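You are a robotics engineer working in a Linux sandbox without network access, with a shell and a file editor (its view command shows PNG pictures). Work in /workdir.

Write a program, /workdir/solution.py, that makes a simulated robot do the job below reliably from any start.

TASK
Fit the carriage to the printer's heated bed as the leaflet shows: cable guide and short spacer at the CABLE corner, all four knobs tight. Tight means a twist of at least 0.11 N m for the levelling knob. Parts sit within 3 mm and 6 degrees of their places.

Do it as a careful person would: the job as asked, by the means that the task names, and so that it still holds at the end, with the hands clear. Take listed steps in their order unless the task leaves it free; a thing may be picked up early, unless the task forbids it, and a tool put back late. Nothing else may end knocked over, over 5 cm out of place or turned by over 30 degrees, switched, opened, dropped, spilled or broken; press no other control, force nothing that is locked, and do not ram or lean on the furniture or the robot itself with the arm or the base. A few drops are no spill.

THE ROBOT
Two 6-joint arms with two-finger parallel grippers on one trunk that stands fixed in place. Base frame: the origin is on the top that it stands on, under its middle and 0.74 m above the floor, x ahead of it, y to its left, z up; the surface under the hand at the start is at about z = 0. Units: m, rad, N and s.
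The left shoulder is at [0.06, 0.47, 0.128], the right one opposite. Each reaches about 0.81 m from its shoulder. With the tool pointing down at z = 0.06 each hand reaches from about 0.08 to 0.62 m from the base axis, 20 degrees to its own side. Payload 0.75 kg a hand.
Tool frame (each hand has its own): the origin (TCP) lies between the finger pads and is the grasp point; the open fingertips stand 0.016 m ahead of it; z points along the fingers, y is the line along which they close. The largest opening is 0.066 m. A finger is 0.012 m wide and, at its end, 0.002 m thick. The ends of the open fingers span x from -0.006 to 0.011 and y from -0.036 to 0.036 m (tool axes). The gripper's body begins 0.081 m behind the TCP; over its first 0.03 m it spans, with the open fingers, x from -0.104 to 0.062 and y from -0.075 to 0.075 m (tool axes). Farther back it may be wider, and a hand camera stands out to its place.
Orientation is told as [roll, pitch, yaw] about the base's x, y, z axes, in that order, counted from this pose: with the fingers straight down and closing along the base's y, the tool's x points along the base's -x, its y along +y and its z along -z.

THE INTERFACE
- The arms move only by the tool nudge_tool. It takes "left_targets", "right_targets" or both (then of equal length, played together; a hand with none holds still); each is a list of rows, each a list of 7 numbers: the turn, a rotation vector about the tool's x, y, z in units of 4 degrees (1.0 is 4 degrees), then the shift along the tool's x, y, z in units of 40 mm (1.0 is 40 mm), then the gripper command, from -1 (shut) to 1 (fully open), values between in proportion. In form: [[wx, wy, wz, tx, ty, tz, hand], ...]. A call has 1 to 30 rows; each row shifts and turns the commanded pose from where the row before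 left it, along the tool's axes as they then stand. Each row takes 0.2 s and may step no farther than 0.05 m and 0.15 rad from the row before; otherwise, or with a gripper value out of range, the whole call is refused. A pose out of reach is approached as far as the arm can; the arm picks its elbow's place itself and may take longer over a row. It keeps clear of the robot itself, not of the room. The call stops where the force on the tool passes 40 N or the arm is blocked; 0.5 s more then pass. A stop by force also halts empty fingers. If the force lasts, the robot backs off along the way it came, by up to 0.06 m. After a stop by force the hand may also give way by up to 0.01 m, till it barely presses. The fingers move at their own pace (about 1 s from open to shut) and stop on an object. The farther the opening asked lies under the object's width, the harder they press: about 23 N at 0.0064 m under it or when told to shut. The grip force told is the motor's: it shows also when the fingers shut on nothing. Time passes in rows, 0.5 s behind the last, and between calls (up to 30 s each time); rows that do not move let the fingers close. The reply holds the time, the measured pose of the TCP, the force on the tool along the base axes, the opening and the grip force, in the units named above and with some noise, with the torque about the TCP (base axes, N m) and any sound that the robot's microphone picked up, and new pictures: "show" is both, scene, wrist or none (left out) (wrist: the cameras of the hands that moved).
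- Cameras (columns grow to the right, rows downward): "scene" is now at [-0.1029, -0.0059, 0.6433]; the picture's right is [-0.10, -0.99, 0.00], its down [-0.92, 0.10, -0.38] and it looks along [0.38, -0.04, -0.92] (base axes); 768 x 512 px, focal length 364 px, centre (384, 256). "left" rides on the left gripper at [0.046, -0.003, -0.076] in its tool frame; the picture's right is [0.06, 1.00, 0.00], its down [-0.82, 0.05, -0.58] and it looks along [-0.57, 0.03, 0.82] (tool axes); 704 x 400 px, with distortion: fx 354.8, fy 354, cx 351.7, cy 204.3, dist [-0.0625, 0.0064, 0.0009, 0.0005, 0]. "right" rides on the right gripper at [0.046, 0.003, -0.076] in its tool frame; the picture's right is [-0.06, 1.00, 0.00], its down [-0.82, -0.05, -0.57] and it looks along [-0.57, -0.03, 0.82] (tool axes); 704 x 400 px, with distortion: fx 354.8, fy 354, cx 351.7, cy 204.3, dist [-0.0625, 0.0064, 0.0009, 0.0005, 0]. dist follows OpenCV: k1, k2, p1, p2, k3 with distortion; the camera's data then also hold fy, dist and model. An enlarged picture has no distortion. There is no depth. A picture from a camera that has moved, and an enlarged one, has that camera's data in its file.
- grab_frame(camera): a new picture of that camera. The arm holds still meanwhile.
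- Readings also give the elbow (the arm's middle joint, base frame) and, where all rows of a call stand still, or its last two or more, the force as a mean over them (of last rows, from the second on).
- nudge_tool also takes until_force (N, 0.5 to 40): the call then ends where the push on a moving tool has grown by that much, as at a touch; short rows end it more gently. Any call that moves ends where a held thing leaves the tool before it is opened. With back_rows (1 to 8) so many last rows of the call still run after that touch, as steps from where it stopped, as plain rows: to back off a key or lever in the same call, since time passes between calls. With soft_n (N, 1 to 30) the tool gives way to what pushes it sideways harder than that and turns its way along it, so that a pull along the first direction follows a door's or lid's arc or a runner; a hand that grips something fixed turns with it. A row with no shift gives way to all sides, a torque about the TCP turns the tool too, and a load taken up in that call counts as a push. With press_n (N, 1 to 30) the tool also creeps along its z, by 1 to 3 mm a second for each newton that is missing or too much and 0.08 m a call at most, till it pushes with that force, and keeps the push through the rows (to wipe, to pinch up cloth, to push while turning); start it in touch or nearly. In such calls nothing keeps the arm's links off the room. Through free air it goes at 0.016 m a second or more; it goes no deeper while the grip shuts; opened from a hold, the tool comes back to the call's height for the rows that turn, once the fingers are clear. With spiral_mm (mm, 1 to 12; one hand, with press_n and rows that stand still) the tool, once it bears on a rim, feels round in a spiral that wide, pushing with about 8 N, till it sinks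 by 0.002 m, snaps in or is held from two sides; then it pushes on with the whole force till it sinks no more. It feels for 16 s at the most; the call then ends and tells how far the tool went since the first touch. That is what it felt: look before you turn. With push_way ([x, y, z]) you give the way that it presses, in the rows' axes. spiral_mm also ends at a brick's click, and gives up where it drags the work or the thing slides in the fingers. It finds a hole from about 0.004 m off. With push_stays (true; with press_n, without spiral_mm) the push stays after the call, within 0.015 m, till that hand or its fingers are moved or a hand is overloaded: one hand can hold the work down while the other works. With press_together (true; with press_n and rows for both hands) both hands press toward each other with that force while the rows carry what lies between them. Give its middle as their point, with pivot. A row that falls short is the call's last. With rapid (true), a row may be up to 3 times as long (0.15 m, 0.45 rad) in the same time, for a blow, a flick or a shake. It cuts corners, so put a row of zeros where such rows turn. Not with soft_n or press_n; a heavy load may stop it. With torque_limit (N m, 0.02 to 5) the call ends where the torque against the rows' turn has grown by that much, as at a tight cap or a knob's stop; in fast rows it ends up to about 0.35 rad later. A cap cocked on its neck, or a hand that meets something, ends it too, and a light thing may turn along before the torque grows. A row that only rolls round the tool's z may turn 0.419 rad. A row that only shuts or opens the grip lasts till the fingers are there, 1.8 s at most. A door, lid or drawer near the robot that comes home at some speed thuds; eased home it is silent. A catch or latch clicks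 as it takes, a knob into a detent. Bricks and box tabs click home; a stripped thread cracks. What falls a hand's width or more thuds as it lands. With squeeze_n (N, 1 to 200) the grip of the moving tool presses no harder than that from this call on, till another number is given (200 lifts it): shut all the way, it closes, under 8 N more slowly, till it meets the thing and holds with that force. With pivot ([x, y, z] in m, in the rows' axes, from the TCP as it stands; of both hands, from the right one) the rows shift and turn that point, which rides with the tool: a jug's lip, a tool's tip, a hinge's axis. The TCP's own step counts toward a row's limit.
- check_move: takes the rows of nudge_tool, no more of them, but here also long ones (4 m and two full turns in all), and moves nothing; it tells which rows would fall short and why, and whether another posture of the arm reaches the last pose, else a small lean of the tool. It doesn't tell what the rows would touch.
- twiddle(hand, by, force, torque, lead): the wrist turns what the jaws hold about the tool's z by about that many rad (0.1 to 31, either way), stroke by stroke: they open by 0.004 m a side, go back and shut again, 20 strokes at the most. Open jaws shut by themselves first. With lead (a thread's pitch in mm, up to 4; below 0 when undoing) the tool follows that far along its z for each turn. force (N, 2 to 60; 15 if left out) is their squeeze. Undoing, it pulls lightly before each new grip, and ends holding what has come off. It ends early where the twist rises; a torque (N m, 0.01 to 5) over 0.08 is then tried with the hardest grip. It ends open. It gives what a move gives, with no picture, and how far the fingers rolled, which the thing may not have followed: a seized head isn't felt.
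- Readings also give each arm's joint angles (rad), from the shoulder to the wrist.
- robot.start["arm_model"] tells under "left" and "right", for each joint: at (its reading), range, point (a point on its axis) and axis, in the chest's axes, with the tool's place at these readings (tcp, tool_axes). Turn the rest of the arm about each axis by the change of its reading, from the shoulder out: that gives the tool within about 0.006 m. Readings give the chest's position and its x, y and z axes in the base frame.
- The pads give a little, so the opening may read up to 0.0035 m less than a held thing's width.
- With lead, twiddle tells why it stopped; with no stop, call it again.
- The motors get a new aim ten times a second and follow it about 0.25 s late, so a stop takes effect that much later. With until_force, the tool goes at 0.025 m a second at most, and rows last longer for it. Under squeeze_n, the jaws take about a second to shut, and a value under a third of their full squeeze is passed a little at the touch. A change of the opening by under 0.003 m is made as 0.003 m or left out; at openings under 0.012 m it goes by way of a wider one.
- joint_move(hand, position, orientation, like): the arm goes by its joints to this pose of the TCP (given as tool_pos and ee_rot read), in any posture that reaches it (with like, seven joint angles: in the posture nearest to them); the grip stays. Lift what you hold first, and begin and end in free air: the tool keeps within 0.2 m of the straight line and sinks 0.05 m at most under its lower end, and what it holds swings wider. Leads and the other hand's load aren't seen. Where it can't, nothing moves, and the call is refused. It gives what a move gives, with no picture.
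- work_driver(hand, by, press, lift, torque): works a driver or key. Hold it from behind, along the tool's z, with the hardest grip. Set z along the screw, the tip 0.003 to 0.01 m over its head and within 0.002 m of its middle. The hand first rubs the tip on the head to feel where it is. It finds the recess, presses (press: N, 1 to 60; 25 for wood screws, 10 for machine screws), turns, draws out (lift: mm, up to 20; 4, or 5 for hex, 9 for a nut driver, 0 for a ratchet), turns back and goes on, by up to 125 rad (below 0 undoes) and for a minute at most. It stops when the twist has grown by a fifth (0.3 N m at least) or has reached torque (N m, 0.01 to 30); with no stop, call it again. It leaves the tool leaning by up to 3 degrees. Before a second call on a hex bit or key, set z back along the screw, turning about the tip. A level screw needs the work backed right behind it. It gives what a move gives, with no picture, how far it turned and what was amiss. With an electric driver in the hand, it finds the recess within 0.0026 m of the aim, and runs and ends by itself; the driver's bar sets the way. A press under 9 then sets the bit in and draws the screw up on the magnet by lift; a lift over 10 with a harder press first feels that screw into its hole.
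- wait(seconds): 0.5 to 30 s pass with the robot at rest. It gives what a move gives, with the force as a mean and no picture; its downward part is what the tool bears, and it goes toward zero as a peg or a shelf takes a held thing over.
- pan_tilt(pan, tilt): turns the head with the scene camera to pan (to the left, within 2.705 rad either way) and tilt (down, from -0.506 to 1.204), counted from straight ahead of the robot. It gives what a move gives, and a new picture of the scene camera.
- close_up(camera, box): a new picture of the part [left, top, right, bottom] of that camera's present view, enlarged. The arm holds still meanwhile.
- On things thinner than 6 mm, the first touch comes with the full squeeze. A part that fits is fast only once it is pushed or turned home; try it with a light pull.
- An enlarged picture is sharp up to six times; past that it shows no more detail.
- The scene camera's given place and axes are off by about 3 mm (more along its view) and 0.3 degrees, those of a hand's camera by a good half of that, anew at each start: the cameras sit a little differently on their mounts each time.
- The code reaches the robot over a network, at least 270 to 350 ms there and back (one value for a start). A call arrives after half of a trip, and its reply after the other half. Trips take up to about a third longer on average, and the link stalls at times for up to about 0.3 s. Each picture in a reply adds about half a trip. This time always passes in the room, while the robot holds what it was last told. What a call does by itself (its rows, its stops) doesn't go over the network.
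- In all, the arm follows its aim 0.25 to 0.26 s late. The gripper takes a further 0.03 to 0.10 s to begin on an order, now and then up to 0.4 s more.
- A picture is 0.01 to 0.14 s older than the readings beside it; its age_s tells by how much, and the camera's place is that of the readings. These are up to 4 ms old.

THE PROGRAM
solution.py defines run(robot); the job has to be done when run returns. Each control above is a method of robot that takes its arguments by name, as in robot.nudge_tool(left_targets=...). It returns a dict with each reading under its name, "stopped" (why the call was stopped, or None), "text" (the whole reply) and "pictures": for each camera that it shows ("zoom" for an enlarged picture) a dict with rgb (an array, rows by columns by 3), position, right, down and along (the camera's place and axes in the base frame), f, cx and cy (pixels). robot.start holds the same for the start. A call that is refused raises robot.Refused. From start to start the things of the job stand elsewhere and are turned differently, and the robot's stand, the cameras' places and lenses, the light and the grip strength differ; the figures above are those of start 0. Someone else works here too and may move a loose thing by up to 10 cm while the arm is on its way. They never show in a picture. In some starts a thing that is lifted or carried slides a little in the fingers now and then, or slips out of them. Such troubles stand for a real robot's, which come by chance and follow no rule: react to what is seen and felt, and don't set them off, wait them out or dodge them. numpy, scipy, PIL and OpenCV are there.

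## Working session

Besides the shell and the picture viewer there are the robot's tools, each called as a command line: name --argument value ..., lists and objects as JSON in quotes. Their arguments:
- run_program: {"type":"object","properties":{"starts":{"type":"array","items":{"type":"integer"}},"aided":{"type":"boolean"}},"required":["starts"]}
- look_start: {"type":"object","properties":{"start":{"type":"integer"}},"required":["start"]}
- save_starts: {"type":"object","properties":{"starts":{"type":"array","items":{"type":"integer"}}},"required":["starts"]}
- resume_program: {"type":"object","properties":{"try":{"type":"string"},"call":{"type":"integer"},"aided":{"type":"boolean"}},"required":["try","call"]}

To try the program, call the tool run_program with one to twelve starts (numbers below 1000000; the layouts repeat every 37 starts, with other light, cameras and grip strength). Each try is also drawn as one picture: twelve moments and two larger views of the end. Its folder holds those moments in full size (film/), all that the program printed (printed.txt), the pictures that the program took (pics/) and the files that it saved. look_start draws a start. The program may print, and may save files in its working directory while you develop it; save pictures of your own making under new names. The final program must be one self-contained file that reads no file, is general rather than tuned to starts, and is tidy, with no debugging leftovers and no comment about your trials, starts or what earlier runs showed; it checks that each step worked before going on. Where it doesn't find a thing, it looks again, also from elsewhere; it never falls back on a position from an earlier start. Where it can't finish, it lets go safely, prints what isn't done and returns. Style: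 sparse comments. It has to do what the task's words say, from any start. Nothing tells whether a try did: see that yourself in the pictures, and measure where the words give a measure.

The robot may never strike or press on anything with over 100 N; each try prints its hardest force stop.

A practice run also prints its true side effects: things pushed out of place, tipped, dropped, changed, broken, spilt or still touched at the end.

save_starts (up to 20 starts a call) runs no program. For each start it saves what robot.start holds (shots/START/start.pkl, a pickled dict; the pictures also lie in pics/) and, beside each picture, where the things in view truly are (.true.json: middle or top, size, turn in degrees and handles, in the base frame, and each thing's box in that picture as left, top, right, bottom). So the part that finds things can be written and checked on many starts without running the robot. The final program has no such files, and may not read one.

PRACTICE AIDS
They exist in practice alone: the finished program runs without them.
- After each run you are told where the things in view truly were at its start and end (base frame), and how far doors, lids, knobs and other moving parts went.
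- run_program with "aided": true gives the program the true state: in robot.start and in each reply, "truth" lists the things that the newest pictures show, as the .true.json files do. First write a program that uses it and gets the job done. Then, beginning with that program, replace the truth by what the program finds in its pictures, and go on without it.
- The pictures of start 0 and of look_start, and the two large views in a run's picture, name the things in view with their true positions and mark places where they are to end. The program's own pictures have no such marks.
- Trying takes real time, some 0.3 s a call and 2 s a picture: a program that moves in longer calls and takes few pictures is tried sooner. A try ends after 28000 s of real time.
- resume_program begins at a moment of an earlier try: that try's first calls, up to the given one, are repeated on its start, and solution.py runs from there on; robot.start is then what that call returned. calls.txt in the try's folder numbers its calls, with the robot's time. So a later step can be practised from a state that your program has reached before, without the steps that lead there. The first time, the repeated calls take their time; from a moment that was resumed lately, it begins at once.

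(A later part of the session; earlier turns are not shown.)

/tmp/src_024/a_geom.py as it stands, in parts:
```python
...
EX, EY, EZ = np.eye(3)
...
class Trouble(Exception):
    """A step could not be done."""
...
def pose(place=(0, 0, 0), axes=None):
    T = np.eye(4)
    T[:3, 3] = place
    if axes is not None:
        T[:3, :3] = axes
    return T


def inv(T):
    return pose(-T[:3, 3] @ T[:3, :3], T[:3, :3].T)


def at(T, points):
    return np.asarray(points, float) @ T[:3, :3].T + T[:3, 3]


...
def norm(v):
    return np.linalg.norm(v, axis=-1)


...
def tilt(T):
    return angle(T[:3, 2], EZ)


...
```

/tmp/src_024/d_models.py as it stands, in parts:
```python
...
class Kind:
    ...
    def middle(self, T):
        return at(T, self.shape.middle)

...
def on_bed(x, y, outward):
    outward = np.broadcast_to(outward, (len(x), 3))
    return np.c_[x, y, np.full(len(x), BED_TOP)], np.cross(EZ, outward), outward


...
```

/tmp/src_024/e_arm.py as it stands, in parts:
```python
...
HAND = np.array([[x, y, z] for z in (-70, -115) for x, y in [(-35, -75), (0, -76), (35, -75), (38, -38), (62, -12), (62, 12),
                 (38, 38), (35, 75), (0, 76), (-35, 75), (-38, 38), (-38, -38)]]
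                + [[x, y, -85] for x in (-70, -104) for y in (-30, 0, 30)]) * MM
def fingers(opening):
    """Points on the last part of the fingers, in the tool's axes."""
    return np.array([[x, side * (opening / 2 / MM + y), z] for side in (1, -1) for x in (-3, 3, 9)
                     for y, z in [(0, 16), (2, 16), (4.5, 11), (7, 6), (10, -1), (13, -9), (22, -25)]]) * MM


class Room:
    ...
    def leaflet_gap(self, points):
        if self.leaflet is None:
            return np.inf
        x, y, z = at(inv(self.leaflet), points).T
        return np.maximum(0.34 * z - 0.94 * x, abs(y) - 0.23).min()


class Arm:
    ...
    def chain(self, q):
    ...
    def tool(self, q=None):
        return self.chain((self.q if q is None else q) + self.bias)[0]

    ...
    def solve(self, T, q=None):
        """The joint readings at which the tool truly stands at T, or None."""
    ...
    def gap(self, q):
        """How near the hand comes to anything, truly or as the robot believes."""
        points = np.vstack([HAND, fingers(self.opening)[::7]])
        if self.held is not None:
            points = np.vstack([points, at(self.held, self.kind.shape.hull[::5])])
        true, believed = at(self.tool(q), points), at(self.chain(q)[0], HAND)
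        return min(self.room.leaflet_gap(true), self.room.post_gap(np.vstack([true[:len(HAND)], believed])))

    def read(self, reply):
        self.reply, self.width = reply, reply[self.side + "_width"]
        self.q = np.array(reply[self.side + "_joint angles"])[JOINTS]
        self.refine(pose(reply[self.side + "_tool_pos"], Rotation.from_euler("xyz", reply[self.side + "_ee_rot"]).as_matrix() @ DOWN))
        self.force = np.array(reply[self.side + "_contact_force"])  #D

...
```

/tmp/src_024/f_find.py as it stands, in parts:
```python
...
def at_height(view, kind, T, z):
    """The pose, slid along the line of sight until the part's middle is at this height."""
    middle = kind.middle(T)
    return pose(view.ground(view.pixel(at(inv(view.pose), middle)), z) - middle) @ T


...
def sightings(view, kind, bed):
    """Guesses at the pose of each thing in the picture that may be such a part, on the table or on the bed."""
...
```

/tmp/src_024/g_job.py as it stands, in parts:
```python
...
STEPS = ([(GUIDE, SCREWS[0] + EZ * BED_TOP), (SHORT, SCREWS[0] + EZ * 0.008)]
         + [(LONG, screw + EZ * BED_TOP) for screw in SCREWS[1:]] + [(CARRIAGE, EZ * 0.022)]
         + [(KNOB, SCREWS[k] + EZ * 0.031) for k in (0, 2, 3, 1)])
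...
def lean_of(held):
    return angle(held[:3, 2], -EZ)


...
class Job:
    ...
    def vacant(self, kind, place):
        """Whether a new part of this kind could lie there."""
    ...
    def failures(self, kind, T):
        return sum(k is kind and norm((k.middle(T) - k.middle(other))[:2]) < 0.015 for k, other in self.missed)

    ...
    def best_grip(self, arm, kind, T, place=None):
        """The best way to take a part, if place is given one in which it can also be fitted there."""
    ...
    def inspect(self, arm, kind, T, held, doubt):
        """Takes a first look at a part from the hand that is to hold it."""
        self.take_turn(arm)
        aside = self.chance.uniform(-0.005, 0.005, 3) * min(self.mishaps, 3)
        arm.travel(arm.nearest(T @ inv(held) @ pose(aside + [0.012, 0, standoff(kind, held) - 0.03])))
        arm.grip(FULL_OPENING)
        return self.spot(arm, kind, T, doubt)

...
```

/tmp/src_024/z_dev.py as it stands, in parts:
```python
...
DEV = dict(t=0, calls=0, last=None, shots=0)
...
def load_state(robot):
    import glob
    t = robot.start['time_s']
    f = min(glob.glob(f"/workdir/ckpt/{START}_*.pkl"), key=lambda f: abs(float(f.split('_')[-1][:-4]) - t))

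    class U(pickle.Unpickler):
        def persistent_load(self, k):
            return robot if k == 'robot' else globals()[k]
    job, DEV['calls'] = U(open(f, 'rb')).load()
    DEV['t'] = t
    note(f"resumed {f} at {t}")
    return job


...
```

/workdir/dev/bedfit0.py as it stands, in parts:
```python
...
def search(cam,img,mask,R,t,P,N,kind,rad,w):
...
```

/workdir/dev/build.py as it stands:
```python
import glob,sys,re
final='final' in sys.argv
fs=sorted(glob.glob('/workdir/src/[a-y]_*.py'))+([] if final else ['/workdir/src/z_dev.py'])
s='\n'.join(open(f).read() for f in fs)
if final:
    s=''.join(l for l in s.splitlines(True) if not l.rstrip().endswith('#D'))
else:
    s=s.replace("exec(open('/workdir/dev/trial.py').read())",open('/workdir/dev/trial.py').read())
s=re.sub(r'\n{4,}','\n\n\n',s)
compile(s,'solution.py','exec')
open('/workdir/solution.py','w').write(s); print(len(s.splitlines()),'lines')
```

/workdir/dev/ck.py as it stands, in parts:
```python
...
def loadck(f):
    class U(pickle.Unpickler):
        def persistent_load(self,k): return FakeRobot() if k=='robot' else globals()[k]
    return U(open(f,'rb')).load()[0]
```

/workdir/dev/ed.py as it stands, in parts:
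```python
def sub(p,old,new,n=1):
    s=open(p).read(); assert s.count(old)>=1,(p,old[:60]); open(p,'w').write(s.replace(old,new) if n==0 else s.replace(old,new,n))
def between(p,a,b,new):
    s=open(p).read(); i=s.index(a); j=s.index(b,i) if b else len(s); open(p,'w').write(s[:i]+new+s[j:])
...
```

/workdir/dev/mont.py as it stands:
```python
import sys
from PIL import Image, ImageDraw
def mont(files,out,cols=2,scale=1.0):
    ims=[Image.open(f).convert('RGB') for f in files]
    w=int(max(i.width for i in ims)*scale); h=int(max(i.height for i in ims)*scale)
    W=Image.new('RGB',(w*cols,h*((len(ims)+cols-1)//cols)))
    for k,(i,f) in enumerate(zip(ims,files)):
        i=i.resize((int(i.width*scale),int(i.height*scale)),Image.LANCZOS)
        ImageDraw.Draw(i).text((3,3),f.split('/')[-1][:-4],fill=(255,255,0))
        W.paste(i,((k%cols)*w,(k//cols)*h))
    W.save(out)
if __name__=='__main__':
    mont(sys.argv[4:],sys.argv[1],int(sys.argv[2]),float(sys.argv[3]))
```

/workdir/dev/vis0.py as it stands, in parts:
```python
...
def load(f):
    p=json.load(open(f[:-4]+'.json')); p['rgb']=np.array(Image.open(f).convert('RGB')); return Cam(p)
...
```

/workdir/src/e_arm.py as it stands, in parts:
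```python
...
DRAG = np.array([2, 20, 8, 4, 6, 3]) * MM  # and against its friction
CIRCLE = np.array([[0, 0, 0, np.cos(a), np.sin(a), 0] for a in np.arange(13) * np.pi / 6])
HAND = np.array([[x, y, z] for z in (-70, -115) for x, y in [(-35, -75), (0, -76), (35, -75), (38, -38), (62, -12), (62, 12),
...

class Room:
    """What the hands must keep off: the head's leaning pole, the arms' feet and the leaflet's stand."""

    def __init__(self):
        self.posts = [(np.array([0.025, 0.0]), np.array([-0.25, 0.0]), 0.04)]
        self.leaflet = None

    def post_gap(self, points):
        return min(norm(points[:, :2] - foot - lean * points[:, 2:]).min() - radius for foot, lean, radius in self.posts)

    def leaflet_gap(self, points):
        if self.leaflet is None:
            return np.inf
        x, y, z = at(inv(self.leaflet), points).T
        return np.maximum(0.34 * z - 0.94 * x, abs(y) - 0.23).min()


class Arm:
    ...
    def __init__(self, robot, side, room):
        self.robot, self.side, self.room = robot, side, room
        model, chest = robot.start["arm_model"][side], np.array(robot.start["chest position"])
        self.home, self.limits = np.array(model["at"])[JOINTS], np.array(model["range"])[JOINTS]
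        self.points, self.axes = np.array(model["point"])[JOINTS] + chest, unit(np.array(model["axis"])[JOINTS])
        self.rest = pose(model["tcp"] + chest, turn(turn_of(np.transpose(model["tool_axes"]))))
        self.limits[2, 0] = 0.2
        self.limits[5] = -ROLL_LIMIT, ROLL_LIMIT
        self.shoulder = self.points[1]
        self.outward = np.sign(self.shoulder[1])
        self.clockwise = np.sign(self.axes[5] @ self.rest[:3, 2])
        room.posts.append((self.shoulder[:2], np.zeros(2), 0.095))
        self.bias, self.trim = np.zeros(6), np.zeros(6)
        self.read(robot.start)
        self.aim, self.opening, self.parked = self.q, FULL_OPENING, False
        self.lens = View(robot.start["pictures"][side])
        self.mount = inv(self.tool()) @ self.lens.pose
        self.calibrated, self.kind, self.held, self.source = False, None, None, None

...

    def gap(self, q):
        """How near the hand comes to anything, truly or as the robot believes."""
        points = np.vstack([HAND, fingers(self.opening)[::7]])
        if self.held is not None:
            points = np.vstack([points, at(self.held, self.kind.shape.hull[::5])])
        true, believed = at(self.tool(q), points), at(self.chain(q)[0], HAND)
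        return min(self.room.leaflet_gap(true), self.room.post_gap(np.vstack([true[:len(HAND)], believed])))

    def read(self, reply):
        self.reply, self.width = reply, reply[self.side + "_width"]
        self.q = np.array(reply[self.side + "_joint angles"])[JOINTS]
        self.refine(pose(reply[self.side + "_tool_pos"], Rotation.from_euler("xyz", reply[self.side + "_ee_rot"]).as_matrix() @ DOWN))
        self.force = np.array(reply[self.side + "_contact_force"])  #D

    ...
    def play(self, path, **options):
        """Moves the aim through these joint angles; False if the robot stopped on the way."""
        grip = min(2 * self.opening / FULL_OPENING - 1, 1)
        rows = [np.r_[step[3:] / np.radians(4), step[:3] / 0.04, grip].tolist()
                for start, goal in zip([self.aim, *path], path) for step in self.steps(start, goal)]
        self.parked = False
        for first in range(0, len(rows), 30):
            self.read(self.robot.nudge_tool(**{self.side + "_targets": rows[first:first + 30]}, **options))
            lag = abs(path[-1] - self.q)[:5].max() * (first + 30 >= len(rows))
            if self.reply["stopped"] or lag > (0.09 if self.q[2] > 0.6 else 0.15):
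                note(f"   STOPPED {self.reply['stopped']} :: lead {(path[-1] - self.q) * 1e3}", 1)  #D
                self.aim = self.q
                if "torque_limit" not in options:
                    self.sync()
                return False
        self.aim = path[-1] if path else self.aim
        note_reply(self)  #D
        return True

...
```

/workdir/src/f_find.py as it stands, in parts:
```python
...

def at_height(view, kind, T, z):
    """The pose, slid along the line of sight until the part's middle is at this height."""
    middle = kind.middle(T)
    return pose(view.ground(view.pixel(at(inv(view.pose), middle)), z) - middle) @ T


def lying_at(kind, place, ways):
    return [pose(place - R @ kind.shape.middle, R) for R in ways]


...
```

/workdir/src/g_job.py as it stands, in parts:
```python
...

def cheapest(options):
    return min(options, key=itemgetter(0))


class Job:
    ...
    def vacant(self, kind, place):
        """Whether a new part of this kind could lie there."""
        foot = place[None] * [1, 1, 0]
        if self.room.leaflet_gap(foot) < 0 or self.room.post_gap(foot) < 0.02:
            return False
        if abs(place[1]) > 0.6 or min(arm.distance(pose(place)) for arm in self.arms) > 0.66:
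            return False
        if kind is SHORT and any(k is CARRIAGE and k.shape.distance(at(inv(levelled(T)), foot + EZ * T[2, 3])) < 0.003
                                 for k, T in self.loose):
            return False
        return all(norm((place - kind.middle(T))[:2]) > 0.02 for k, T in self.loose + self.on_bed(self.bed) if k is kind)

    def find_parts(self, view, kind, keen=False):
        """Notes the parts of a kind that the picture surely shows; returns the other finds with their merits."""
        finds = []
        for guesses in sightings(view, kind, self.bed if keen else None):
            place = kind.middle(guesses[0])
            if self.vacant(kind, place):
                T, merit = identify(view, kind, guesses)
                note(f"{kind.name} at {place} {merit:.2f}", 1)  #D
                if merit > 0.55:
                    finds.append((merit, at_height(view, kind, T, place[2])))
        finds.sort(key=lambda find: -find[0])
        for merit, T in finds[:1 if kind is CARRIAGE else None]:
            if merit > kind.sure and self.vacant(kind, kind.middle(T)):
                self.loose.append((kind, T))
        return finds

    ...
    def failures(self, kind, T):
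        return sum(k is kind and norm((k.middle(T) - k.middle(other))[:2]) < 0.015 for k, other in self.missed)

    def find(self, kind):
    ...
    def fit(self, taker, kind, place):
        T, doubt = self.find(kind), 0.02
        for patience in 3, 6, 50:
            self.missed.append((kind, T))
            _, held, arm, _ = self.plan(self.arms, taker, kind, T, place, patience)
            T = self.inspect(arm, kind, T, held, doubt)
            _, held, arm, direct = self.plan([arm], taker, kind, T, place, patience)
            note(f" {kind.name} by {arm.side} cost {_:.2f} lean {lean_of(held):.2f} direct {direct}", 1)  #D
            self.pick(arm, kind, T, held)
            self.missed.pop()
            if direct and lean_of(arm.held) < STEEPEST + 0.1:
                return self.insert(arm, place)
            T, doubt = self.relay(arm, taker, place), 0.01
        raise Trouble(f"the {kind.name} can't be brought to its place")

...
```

```bash
cd /workdir && grep -E "^(38[6-9]|39[0-9]|40[01]) " runs/024_start78/moves.txt | cut -c1-230; sed -n 389,402p runs/024_start78/calls.txt | tr '\n' ';'; grep -E "^\[39[0-9] " runs/024_start78/log.txt | grep TEXT | cut -c1-300; echo; grep -E "^(32[7-9]|33[0-9]|34[01]|47[2-8]) " runs/024_start44/moves.txt | cut -c1-230; ls runs/024_start78/ov | grep -E "^03(8[7-9]|9)"; ls runs/024_start44/ov | grep -E "^03(2[7-9]|3)"
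```

```text
386 735.2 left p [238.62  92.41  48.41] q [ 1.12  0.33  1.74 -0.01  1.08  0.16] lead [ 2.68  1.25 -1.22  1.98 -2.97  0.42] F [0.4, -0.2, 3.9] M [0.13, -0.03, -0.05] w 0.0581 
388 737.5 left p [238.02  91.11  40.99] q [ 1.13  0.35  1.75 -0.01  1.06  0.16] lead [ 0.21 -3.16  4.24  1.64 -6.01 -1.99] F [1.5, -2.6, 5.7] M [0.39, 0.06, -0.11] w 0.0581 
389 739.1 left p [237.54  91.51  33.98] q [ 1.13  0.36  1.76 -0.01  1.04  0.16] lead [-0.43 -0.84  2.11  1.71 -6.22 -2.8 ] F [1.1, -0.2, 4.8] M [0.36, 0.04, -0.06] w 0.0581 
390 740.6 left p [237.26  92.11  28.47] q [ 1.13  0.36  1.77 -0.01  1.02  0.16] lead [-0.6   0.78 -3.58  2.16 -0.16 -3.31] F [2.1, -2.3, 5.0] M [0.39, 0.11, -0.06] w 0.0581 
391 742.6 left p [236.96  92.41  26.66] q [ 1.13  0.37  1.77 -0.01  1.02  0.16] lead [-0.63 -3.45 -3.78  1.41  0.32 -2.94] F [1.5, -2.0, 7.6] M [0.29, 0.05, 0.01] w 0.0377 
392 744.7 left p [235.99  94.32  56.19] q [ 1.13  0.32  1.73 -0.01  1.12  0.16] lead [ -0.17 -38.43 -21.16   0.     5.39   0.49] F [-0.9, 1.9, -8.5] M [-0.34, -0.1, 0.05] w 0.0389 
396 752.2 left p [267.17 480.44 204.08] q [-0.06 -0.52  2.14 -0.    1.52 -0.01] lead [  3.95 -15.11  -6.3   -3.39  10.95   7.94] F [10.1, -1.7, 3.6] M [0.01, -0.37, 0.03] w 0.0 
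401 763.0 left p [305.19   0.48  49.38] q [ 1.09  0.7   1.11 -0.01  1.35 -0.18] lead [  1.68   3.62 -13.88  -0.08   7.33  -3.54] F [3.1, -4.4, 5.4] M [0.27, 0.2, -0.02] w 0.0 
389 739.1 s nudge_tool;390 740.6 s nudge_tool;391 742.6 s nudge_tool;392 744.7 s nudge_tool;393 745.1 s close_up;394 746.3 s joint_move;395 747.5 s joint_move;396 752.2 s nudge_tool;397 753.5 s pan_tilt;398 754.5 s close_up;399 755.2 s close_up;400 755.7 s close_up;401 763.0 s nudge_tool;402 764.6 s nudge_tool;
328 616.0 left p [342.62 165.49  40.88] q [ 0.84  0.34  1.76 -0.06  1.03  0.13] lead [ 7.33 -3.23  4.18  3.34 -6.52  7.41] F [1.0, -0.1, 5.7] M [0.3, 0.21, 0.0] w 0.058 
329 617.6 left p [342.52 165.16  34.49] q [ 0.84  0.35  1.76 -0.06  1.01  0.13] lead [ 6.82 -3.41  4.91  2.87 -7.    6.22] F [2.4, -0.6, 5.8] M [0.3, 0.23, 0.0] w 0.058 
330 619.1 left p [341.69 165.23  29.09] q [ 0.85  0.36  1.77 -0.06  0.99  0.13] lead [ 5.21 -1.74  2.16  3.54 -6.04  3.4 ] F [0.9, -2.8, 4.6] M [0.26, 0.22, 0.01] w 0.058 
331 621.0 left p [341.13 164.81  28.72] q [ 0.85  0.36  1.78 -0.06  0.99  0.13] lead [ 5.34 -1.36  0.1  -0.96 -2.87  4.87] F [2.7, -3.6, 9.7] M [0.32, 0.39, 0.07] w 0.0382 
332 623.1 left p [342.57 165.31  60.61] q [ 0.84  0.31  1.73 -0.06  1.09  0.13] lead [  3.99 -38.89 -11.55  -1.46   3.15   1.77] F [0.2, 0.4, -7.6] M [-0.31, -0.21, -0.01] w 0.0391 
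336 629.8 left p [268.72 479.71 202.71] q [-0.02 -0.5   2.13 -0.06  1.48 -0.03] lead [ -4.55 -22.88  -5.54   1.03  14.77  -4.52] F [10.1, -1.0, 3.0] M [0.0, -0.35, 0.01] w 0.0 
341 640.2 left p [275.14  37.6   49.54] q [ 1.13  0.54  1.4  -0.06  1.2  -0.34] lead [ 3.86 -4.39 -7.54  0.66  2.88 -0.2 ] F [2.8, -2.1, 5.7] M [0.3, 0.16, 0.04] w 0.0 
472 910.0 left p [214.41 209.06  42.08] q [ 1.06  0.02  2.21 -0.06  0.89  0.05] lead [ 4.14  2.03 -1.02  1.23 -0.5   5.52] F [2.0, -0.4, 5.7] M [0.37, 0.17, -0.02] w 0.058 
473 911.4 left p [214.27 208.86  35.79] q [ 1.06  0.04  2.22 -0.06  0.86  0.05] lead [ 2.8   0.83 -1.21  2.38  0.79  2.41] F [1.5, -1.1, 5.6] M [0.34, 0.22, -0.01] w 0.058 
474 913.1 left p [214.51 208.14  29.8 ] q [ 1.06  0.06  2.22 -0.06  0.85  0.05] lead [ 2.49 -1.49  3.29  2.   -3.39  1.5 ] F [1.1, -1.2, 5.7] M [0.3, 0.21, 0.02] w 0.058 
475 915.0 left p [214.23 208.34  28.61] q [ 1.06  0.06  2.22 -0.06  0.84  0.05] lead [ 2.   -4.49  2.06  2.05 -1.09  2.87] F [0.7, -2.5, 10.4] M [0.46, 0.18, 0.03] w 0.0389 
478 919.6 left p [215.47 205.45  59.6 ] q [ 1.06 -0.    2.17 -0.05  0.95  0.04] lead [ -0.02 -19.2   -6.33  -2.88  -0.32   3.04] F [-0.8, -0.4, -2.2] M [0.02, -0.05, -0.04] w 0.012 
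0387_spot.jpg
0393_held.jpg
0327_spot.jpg
0333_held.jpg
```

```bash
cd /workdir && python3 dev/mont.py /tmp/m.png 2 0.9 runs/024_start78/ov/0387_spot.jpg runs/024_start78/ov/0393_held.jpg runs/024_start44/ov/0327_spot.jpg runs/024_start44/ov/0333_held.jpg; cat dev/slips.py
```

```text
import re,sys,glob,numpy as np
for f in sorted(glob.glob(f'/workdir/runs/{sys.argv[1]}_*/log.txt')):
    prev=''; n=0
    for l in open(f):
        if 'gripped' in l: n+=1
        m=re.search(r'sight held (\S+) moved \[(.*?)\] \[(.*?)\]',l)
        if m:
            d=np.array(m[2].split(),float); r=np.array(m[3].split(),float)
            if np.abs(d).max()>2 or np.abs(r).max()>3 or float(m[1])<0.6: print(f.split('/')[3],' '.join(l.split())[:110],'|',' '.join(prev.split())[:45])
        if not re.search('TEXT|settle|detour',l): prev=l
    print(f.split('/')[3],n,'grips')
```

View /tmp/m.png

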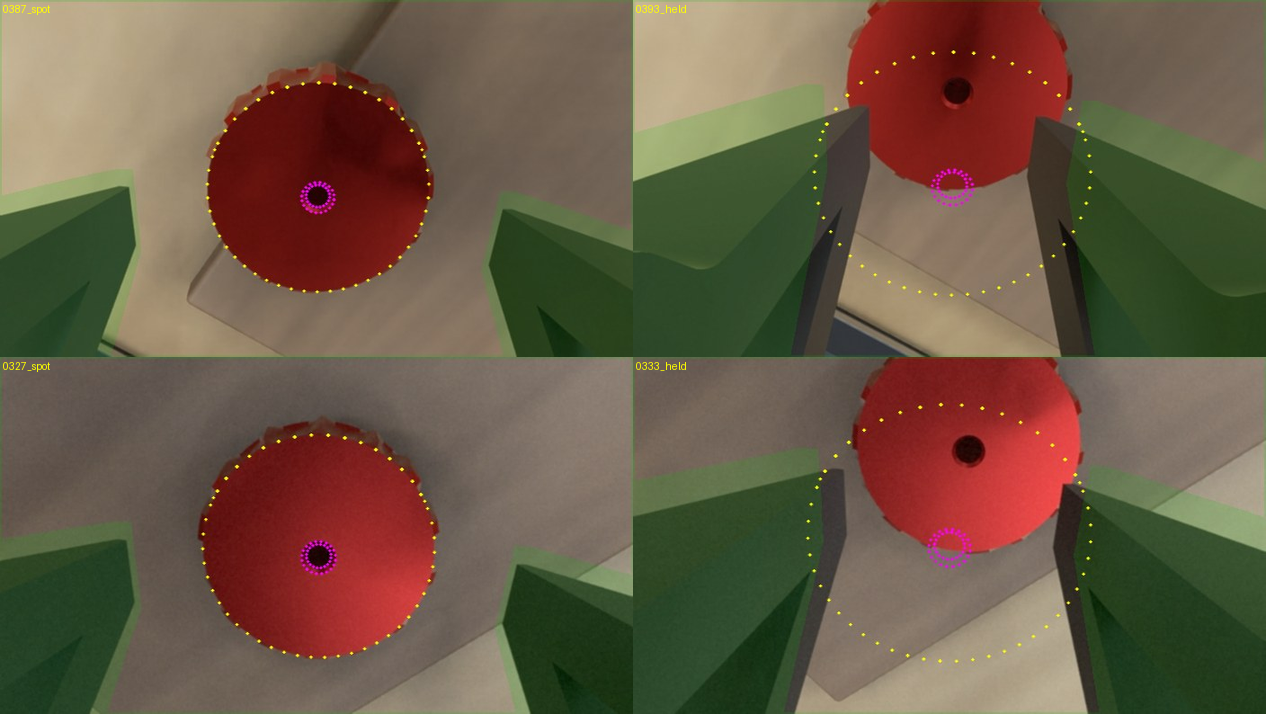

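```bash
cd /workdir && python3 dev/slips.py 024 | cut -c1-190
```

```text
024_start112 13 grips
024_start115 14 grips
024_start116 12 grips
024_start43 13 grips
024_start44 [203 398] sight held 0.90 moved [ 1.76 0.14 -0.21] [ -3.77 -0.61 -11.36] width 0.0132 | [200 390] sight held 0.90 moved [-0.51 -0.14 
024_start44 [208 406] sight held 0.91 moved [-1.14 -0.08 2.23] [ 0.11 0.8 -0.04] width 0.0132 | [204 398] sight bed 1 1 [0.9 0.91 0.96 0. 0. 
024_start44 [333 623] sight held 0.27 moved [-1.58 -0.3 0.93] [ 0.44 -0.24 0. ] width 0.0391 | [331 621] gripped 0.0382 held [ 3.07 0. 15.62
024_start44 [544 1046] sight held 0.78 moved [0.41 0.08 0.31] [-0.29 4.7 0.05] width 0.0389 | [542 1045] entry knob short 6.2 at [ -3.72 3.
024_start44 15 grips
024_start46 14 grips
024_start48 13 grips
024_start52 [300 553] sight held 0.78 moved [0.28 0.06 3.29] [-0.46 3.03 0. ] width 0.0377 | [297 545] sight held 0.79 moved [0.08 0.06 0.
024_start52 12 grips
024_start55 14 grips
024_start57 [79 153] sight held 0.70 moved [ 0.14 -0.64 -8.26] [ 9.24 0.61 -0.01] width 0.0129 | [77 151] gripped 0.0129 held [ 4.86 0. 16.18]
024_start57 12 grips
024_start78 [343 664] sight held 0.84 moved [0.06 0.01 3.12] [-0.06 -0.1 -0.01] width 0.0174 | [337 649] line up 0 miss [ 2.06 -0.05 -0.06] 
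024_start78 [393 745] sight held 0.16 moved [-1.23 0.23 0.82] [-0.02 0.08 -0. ] width 0.0389 | [391 743] gripped 0.0377 held [ 2.98 0. 13.41
024_start78 15 grips
024_start88 [141 278] sight held 0.77 moved [-0.42 -0.74 -3.11] [ 3.62 0.33 -0.03] width 0.0134 | [139 276] gripped 0.0134 held [ 3.63 0. 15.1 
024_start88 [835 1666] sight held 0.80 moved [-2.82 -0.36 2.09] [ 0.33 -10.64 3.09] width 0.0381 | [832 1660] sight held 0.74 moved [ 1.1 0.08 -
024_start88 [847 1683] sight held 0.88 moved [-7.84 0.37 -2.37] [ -0.9 -11.92 -0.5 ] width 0.0378 | [844 1678] sight bed 1 0 [0. 0. 0.24 0. 0.09]
024_start88 [855 1695] sight held 0.55 moved [ 8.02 -0.15 0.21] [ 0.58 31.1 0.45] width 0.0376 | [852 1690] sight bed 1 0 [0. 0. 0.25 0. 0.13]
024_start88 14 grips
```

```bash
cd /workdir && grep -h "out of reach" runs/01[6-9]*/log.txt runs/02*/log.txt | sed 's/.*TEXT//' | cut -c1-200 | head -20; grep -c "out of reach" runs/01[6-9]*/log.txt runs/02*/log.txt | grep -v ":0"; python3 - <<'E'
import glob,re,numpy as np
for side in 'left','right':
    qs=[]
    for f in glob.glob('/workdir/runs/01[89]*/moves.txt')+glob.glob('/workdir/runs/024*/moves.txt'):
        for l in open(f):
            if f' {side} p' in l:
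                qs.append((abs(float(re.search(r'q \[\s*(\S+)',l)[1])),f.split('/')[3],l.split()[0]))
    qs.sort(reverse=True); seen=set(); out=[]
    for q in qs:
        if q[1] not in seen: seen.add(q[1]); out.append(q)
    print(side,out[:10])
E
python3 - <<'E'
import pickle,glob
s=pickle.load(open(glob.glob('/workdir/shots/*/start.pkl')[0],'rb'))
for side in 'left','right': print(side,s['arm_model'][side]['range'],s['arm_model'][side]['axis'][0],s['arm_model'][side]['point'])
E
```

```text
 right hand out of reach, approached as far as the arm can: row 22 (row 22: the arm would meet the robot's body; short by 0.008 m and 0.052 rad)
 right hand out of reach, approached as far as the arm can: row 1 (row 1: the arm would meet the robot's body; short by 0.011 m and 0.0 rad)
runs/024_start88/log.txt:2
left [(2.0, '018_start13', '529'), (1.94, '019_start22', '613'), (1.93, '018_start0', '609'), (1.92, '018_start37', '782'), (1.9, '024_start52', '624'), (1.88, '018_start12', '583'), (1.87, '018_start3', '1004'), (1.87, '018_start15', '635'), (1.86, '019_start40', '662'), (1.83, '018_start49', '1622')]
right [(1.69, '024_start88', '781'), (1.67, '019_start51', '1026'), (1.62, '018_start17', '618'), (1.47, '018_start49', '1434'), (1.45, '019_start22', '259'), (1.42, '019_start24', '505'), (1.4, '024_start57', '510'), (1.4, '018_start13', '515'), (1.39, '019_start41', '1930'), (1.39, '019_start20', '510')]
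left [[-3.05433, 3.05433], [-1.81514, 1.22173], [0.0, 0.0], [0.03491, 3.10669], [-3.05433, 3.05433], [-1.8326, 2.19911], [-3.05433, 3.05433]] [0.0, 0.0, -1.0] [[0.06, 0.47, -0.048], [0.06, 0.47, 0.0], [0.06, 0.47, 0.0], [0.0418, 0.483, 0.3051], [0.1956, 0.3731, 0.3703], [0.2725, 0.3182, 0.403], [0.2719, 0.3187, 0.2982]]
right [[-3.05433, 3.05433], [-1.81514, 1.22173], [0.0, 0.0], [0.03491, 3.10669], [-3.05433, 3.05433], [-1.8326, 2.19911], [-3.05433, 3.05433]] [0.0, 0.0, 1.0] [[0.06, -0.47, -0.048], [0.06, -0.47, 0.0], [0.06, -0.47, 0.0], [0.1691, -0.2438, 0.1746], [0.2507, -0.0746, 0.2433], [0.2916, 0.01, 0.2776], [0.2907, 0.0085, 0.1729]]
```

```bash
cd /workdir && cat dev/ck.py | head -30; ls ckpt | grep "^88_" | tr '\n' ' '
```

```text
exec(open('/workdir/dev/lib.py').read())
class FakeRobot: pass
def loadck(f):
    class U(pickle.Unpickler):
        def persistent_load(self,k): return FakeRobot() if k=='robot' else globals()[k]
    return U(open(f,'rb')).load()[0]
88_1172.9.pkl 88_1312.1.pkl 88_1354.0.pkl 88_1521.4.pkl 88_178.1.pkl 88_321.2.pkl 88_37.8.pkl 88_388.5.pkl 88_458.1.pkl 88_587.0.pkl 88_61.4.pkl 88_646.3.pkl 88_754.9.pkl 88_920.5.pkl 88_988.5.pkl 
```

```bash
cd /workdir && cat > /tmp/p1.py <<'E'
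exec(open('/workdir/dev/ck.py').read())
job=loadck('/workdir/ckpt/88_1521.4.pkl')
kind,place=STEPS[9]; T=[T for k,T in job.loose if k is kind][0]; print(T[:3,3])
for arm in job.arms:
    print(arm.side,np.degrees(arm.bias))
    for pl in place,None:
        c,held,_=job.best_grip(arm,kind,T,pl); tool=T@inv(held); q=arm.solve(tool)
        print('  ',pl is not None,round(c,2),'lean',round(lean_of(held),2),q,None if q is None else round(arm.gap(q),3), None if q is None else arm.chain(q)[0][:3,3])
E
python3 /tmp/p1.py
```

```text
[0.076 0.118 0.009]
left [ 1.96   0.044  0.717 -4.455 -2.298  2.55 ]
   True 1.84 lean 0.0 [ 1.686  0.24   1.993 -0.289  1.064 -2.572] 0.023 [0.071 0.127 0.029]
   False 1.84 lean 0.0 [ 1.686  0.24   1.993 -0.289  1.064 -2.572] 0.023 [0.071 0.127 0.029]
right [-0.818 -0.524  0.413  3.6   -1.819 -0.38 ]
   True 3.53 lean 0.0 [ 1.673  0.996  0.66  -0.389  1.505  0.918] 0.02 [0.076 0.115 0.03 ]
   False 3.53 lean 0.0 [ 1.673  0.996  0.66  -0.389  1.505  0.918] 0.02 [0.076 0.115 0.03 ]
```

```bash
cd /workdir && python3 - <<'E'
import pickle,glob,numpy as np
s=pickle.load(open(glob.glob('/workdir/shots/*/start.pkl')[0],'rb'))
m=s['arm_model']['left']; print(np.linalg.norm(np.array(m['tcp'])-m['point'][5]))
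exec(open('dev/ed.py').read())
between(Ef,'class Room:','    def leaflet_gap','''class Room:
    """What the arms must keep off: the head's leaning pole, their own feet and the leaflet's stand."""

    def __init__(self):
        self.feet, self.leaflet = [], None

    def pole_gap(self, points):
        return np.hypot(points[:, 0] + 0.25 * points[:, 2] - 0.025, points[:, 1]).min() - 0.04

    def post_gap(self, points):
        return min(self.pole_gap(points), *(norm(points[:, :2] - foot).min() - 0.095 for foot in self.feet))

''')
sub(Ef,'room.posts.append((self.shoulder[:2], np.zeros(2), 0.095))','room.feet.append(self.shoulder[:2])')
between(Ef,'    def gap(self, q):','    def read(self','''    def gap(self, q):
        """How near the hand or the forearm comes to anything, truly or as the robot believes."""
        points = np.vstack([HAND, fingers(self.opening)[::7]])
        if self.held is not None:
            points = np.vstack([points, at(self.held, self.kind.shape.hull[::5])])
        true, believed = at(self.tool(q), points), self.chain(q)[0]
        wrist = at(believed, WRIST)
        forearm = np.linspace(wrist, [*self.shoulder[:2], wrist[2]], 16)
        return min(self.room.leaflet_gap(true), self.room.post_gap(np.vstack([true[:len(HAND)], at(believed, HAND)])),
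                   self.room.pole_gap(forearm) - 0.015)

''')
sub(Ef,'CIRCLE = ','WRIST = -0.23 * EZ\nCIRCLE = ')
sub(Ef,'''if self.reply["stopped"] or lag > (0.09 if self.q[2] > 0.6 else 0.15):''','''if self.reply["stopped"] or "out of reach" in self.reply["text"] or lag > (0.09 if self.q[2] > 0.6 else 0.15):''')
between(F,'def at_height(','def lying_at','''def at_height(view, kind, T, z):
    """The pose, slid along the line of sight until the part's middle is at this height."""
    sight = kind.middle(T) - view.pose[:3, 3]
    return pose(sight * (z - kind.middle(T)[2]) / sight[2]) @ T


''')
sub(G,'def cheapest(options):','''def count_near(kind, place, things, reach):
    return sum(k is kind and norm((place - k.middle(T))[:2]) < reach for k, T in things)


def cheapest(options):''')
sub(G,'''        return all(norm((place - kind.middle(T))[:2]) > 0.02 for k, T in self.loose + self.on_bed(self.bed) if k is kind)
''','''        return not count_near(kind, place, self.loose + self.on_bed(self.bed), 0.02)
''')
sub(G,'''        finds = []
        for guesses in sightings(view, kind, self.bed if keen else None):
            place = kind.middle(guesses[0])
            if self.vacant(kind, place):
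''','''        finds, fitted = [], [(k, at_height(view, k, T, 0.014)) for k, T in self.on_bed(self.bed)]
        for guesses in sightings(view, kind, self.bed if keen else None):
            place = kind.middle(guesses[0])
            if self.vacant(kind, place) and not count_near(kind, place, fitted, 0.02):
''')
sub(G,'''        return sum(k is kind and norm((k.middle(T) - k.middle(other))[:2]) < 0.015 for k, other in self.missed)
''','''        return count_near(kind, kind.middle(T), self.missed, 0.015)
''')
sub(G,'for patience in 3, 6, 50:','for patience in 3 / (1 + self.failures(kind, T)), 6, 50:')
sub(G,'''            T = self.inspect(arm, kind, T, held, doubt)
''','''            T = self.inspect(arm, kind, T, held, doubt)
            if count_near(kind, kind.middle(T), self.on_bed(self.bed), 0.02):
                raise Trouble(f"that {kind.name} is already fitted")
''')
sub('/workdir/src/z_dev.py','''    DEV['t'] = t
''','''    DEV['t'] = t
    job.room.feet = [a.shoulder[:2] for a in job.arms]
''')
E
grep -n "posts" src/*.py dev/trial.py; sed -n 1,30p src/a_geom.py; python3 dev/build.py; cat dev/lib.py | head -12
```

```text
0.1998045294781878
"""Fits the cable guide, the spacers, the carriage and the levelling knobs to a printer's heated bed."""
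from contextlib import suppress
from itertools import groupby
from operator import itemgetter

import cv2
import numpy as np
from scipy.optimize import least_squares
from scipy.spatial.transform import Rotation

cv2.setNumThreads(1)
MM = 0.001
EX, EY, EZ = np.eye(3)
DOWN = np.diag([-1.0, 1.0, -1.0])


class Trouble(Exception):
    """A step could not be done."""


# ---------------------------------------------------------------- poses

def turn(vector):
    return Rotation.from_rotvec(vector).as_matrix()


def turn_of(matrix):
    return Rotation.from_matrix(matrix).as_rotvec()


1787 lines
import os
os.environ['OPENBLAS_NUM_THREADS']='1'
import sys,pickle,glob,json,time
exec(''.join(open(f).read() for f in sorted(glob.glob('/workdir/src/[a-y]_*.py'))))
from PIL import Image
np.set_printoptions(precision=3,suppress=True,linewidth=200)
def toolof(r,s): return pose(r[s+'_tool_pos'],Rotation.from_euler('xyz',r[s+'_ee_rot']).as_matrix()@DOWN)
def loadpic(f):
    p=json.load(open(f[:-4]+'.json')); p['rgb']=np.array(Image.open(f).convert('RGB')); return p
def dots(im,uv,c,r=9):
    for u in uv: cv2.circle(im,tuple(np.round(np.clip(u,-1e4,1e4)*8).astype(int)),r,c,-1,cv2.LINE_AA,3)
def overlay(view,T,shape,size=420):
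```

```bash
cd /workdir && sed -i 's/^WRIST = -0.23 \* EZ/WRIST = -0.2 * EZ/' src/e_arm.py && python3 dev/build.py && sed -i 's/^kind,place=/job.room.feet=[a.shoulder[:2] for a in job.arms]\nkind,place=/' /tmp/p1.py && cat >> /tmp/p1.py <<'E'
import re
print(np.degrees(tilt(T)))
for f in sorted(glob.glob('/workdir/runs/019*/moves.txt')+glob.glob('/workdir/runs/024*/moves.txt')):
    best=(1,)
    for l in open(f):
        arm=job.arms[' right p' in l]; q=np.array(re.search(r'q \[(.*?)\]',l)[1].split(),float)
        w=at(arm.chain(q)[0],WRIST); g=job.room.pole_gap(np.linspace(w,[*arm.shoulder[:2],w[2]],16))-0.015
        best=min(best,(round(g,3),arm.side,l.split()[0]))
    print(f.split('/')[3],best,end='; ')
E
python3 /tmp/p1.py
```

```text
1787 lines
[0.076 0.118 0.009]
left [ 1.96   0.044  0.717 -4.455 -2.298  2.55 ]
   True 1.84 lean 0.0 [ 1.686  0.24   1.993 -0.289  1.064 -2.572] 0.023 [0.071 0.127 0.029]
   False 1.84 lean 0.0 [ 1.686  0.24   1.993 -0.289  1.064 -2.572] 0.023 [0.071 0.127 0.029]
right [-0.818 -0.524  0.413  3.6   -1.819 -0.38 ]
   True inf lean 0.0 [ 1.672  0.983  0.687 -0.389  1.492  1.619] -0.013 [0.077 0.113 0.031]
   False 5.47 lean 0.55 [1.471 0.826 0.982 0.188 1.214 1.62 ] 0.012 [0.083 0.107 0.022]
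18.6583328240133
019_start20 (np.float64(0.107), 'left', '225'); 019_start21 (np.float64(0.138), 'left', '519'); 019_start22 (np.float64(0.09), 'left', '400'); 019_start23 (np.float64(0.181), 'left', '609'); 019_start24 (np.float64(0.087), 'left', '181'); 019_start25 (np.float64(0.111), 'left', '157'); 019_start26 (np.float64(0.119), 'left', '720'); 019_start40 (np.float64(0.136), 'left', '230'); 019_start41 (np.float64(0.118), 'right', '1922'); 019_start51 (np.float64(0.006), 'right', '1026'); 019_start75 (np.float64(0.172), 'left', '222'); 019_start79 (np.float64(0.167), 'right', '451'); 024_start112 (np.float64(0.182), 'left', '191'); 024_start115 (np.float64(0.197), 'left', '661'); 024_start116 (np.float64(0.168), 'left', '213'); 024_start43 (np.float64(0.18), 'left', '244'); 024_start44 (np.float64(0.132), 'left', '364'); 024_start46 (np.float64(0.143), 'left', '740'); 024_start48 (np.float64(0.127), 'left', '294'); 024_start52 (np.float64(0.11), 'left', '204'); 024_start55 (np.float64(0.153), 'left', '522'); 024_start57 (np.float64(0.109), 'left', '190'); 024_start78 (np.float64(0.197), 'left', '741'); 024_start88 (np.float64(-0.007), 'right', '781'); 
```

```bash
cd /workdir && rm -rf ckpt016 ckpt_018 && mkdir -p ckpt_024 && mv ckpt/* ckpt_024/ && python3 dev/build.py final && python3 dev/lint.py && python3 dev/build.py && cp -r src /tmp/src_025
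```

```text
1626 lines
undefined []
unused []
attrs never read set()
lines 1626 longest 139 over 130: 10
1787 lines
```

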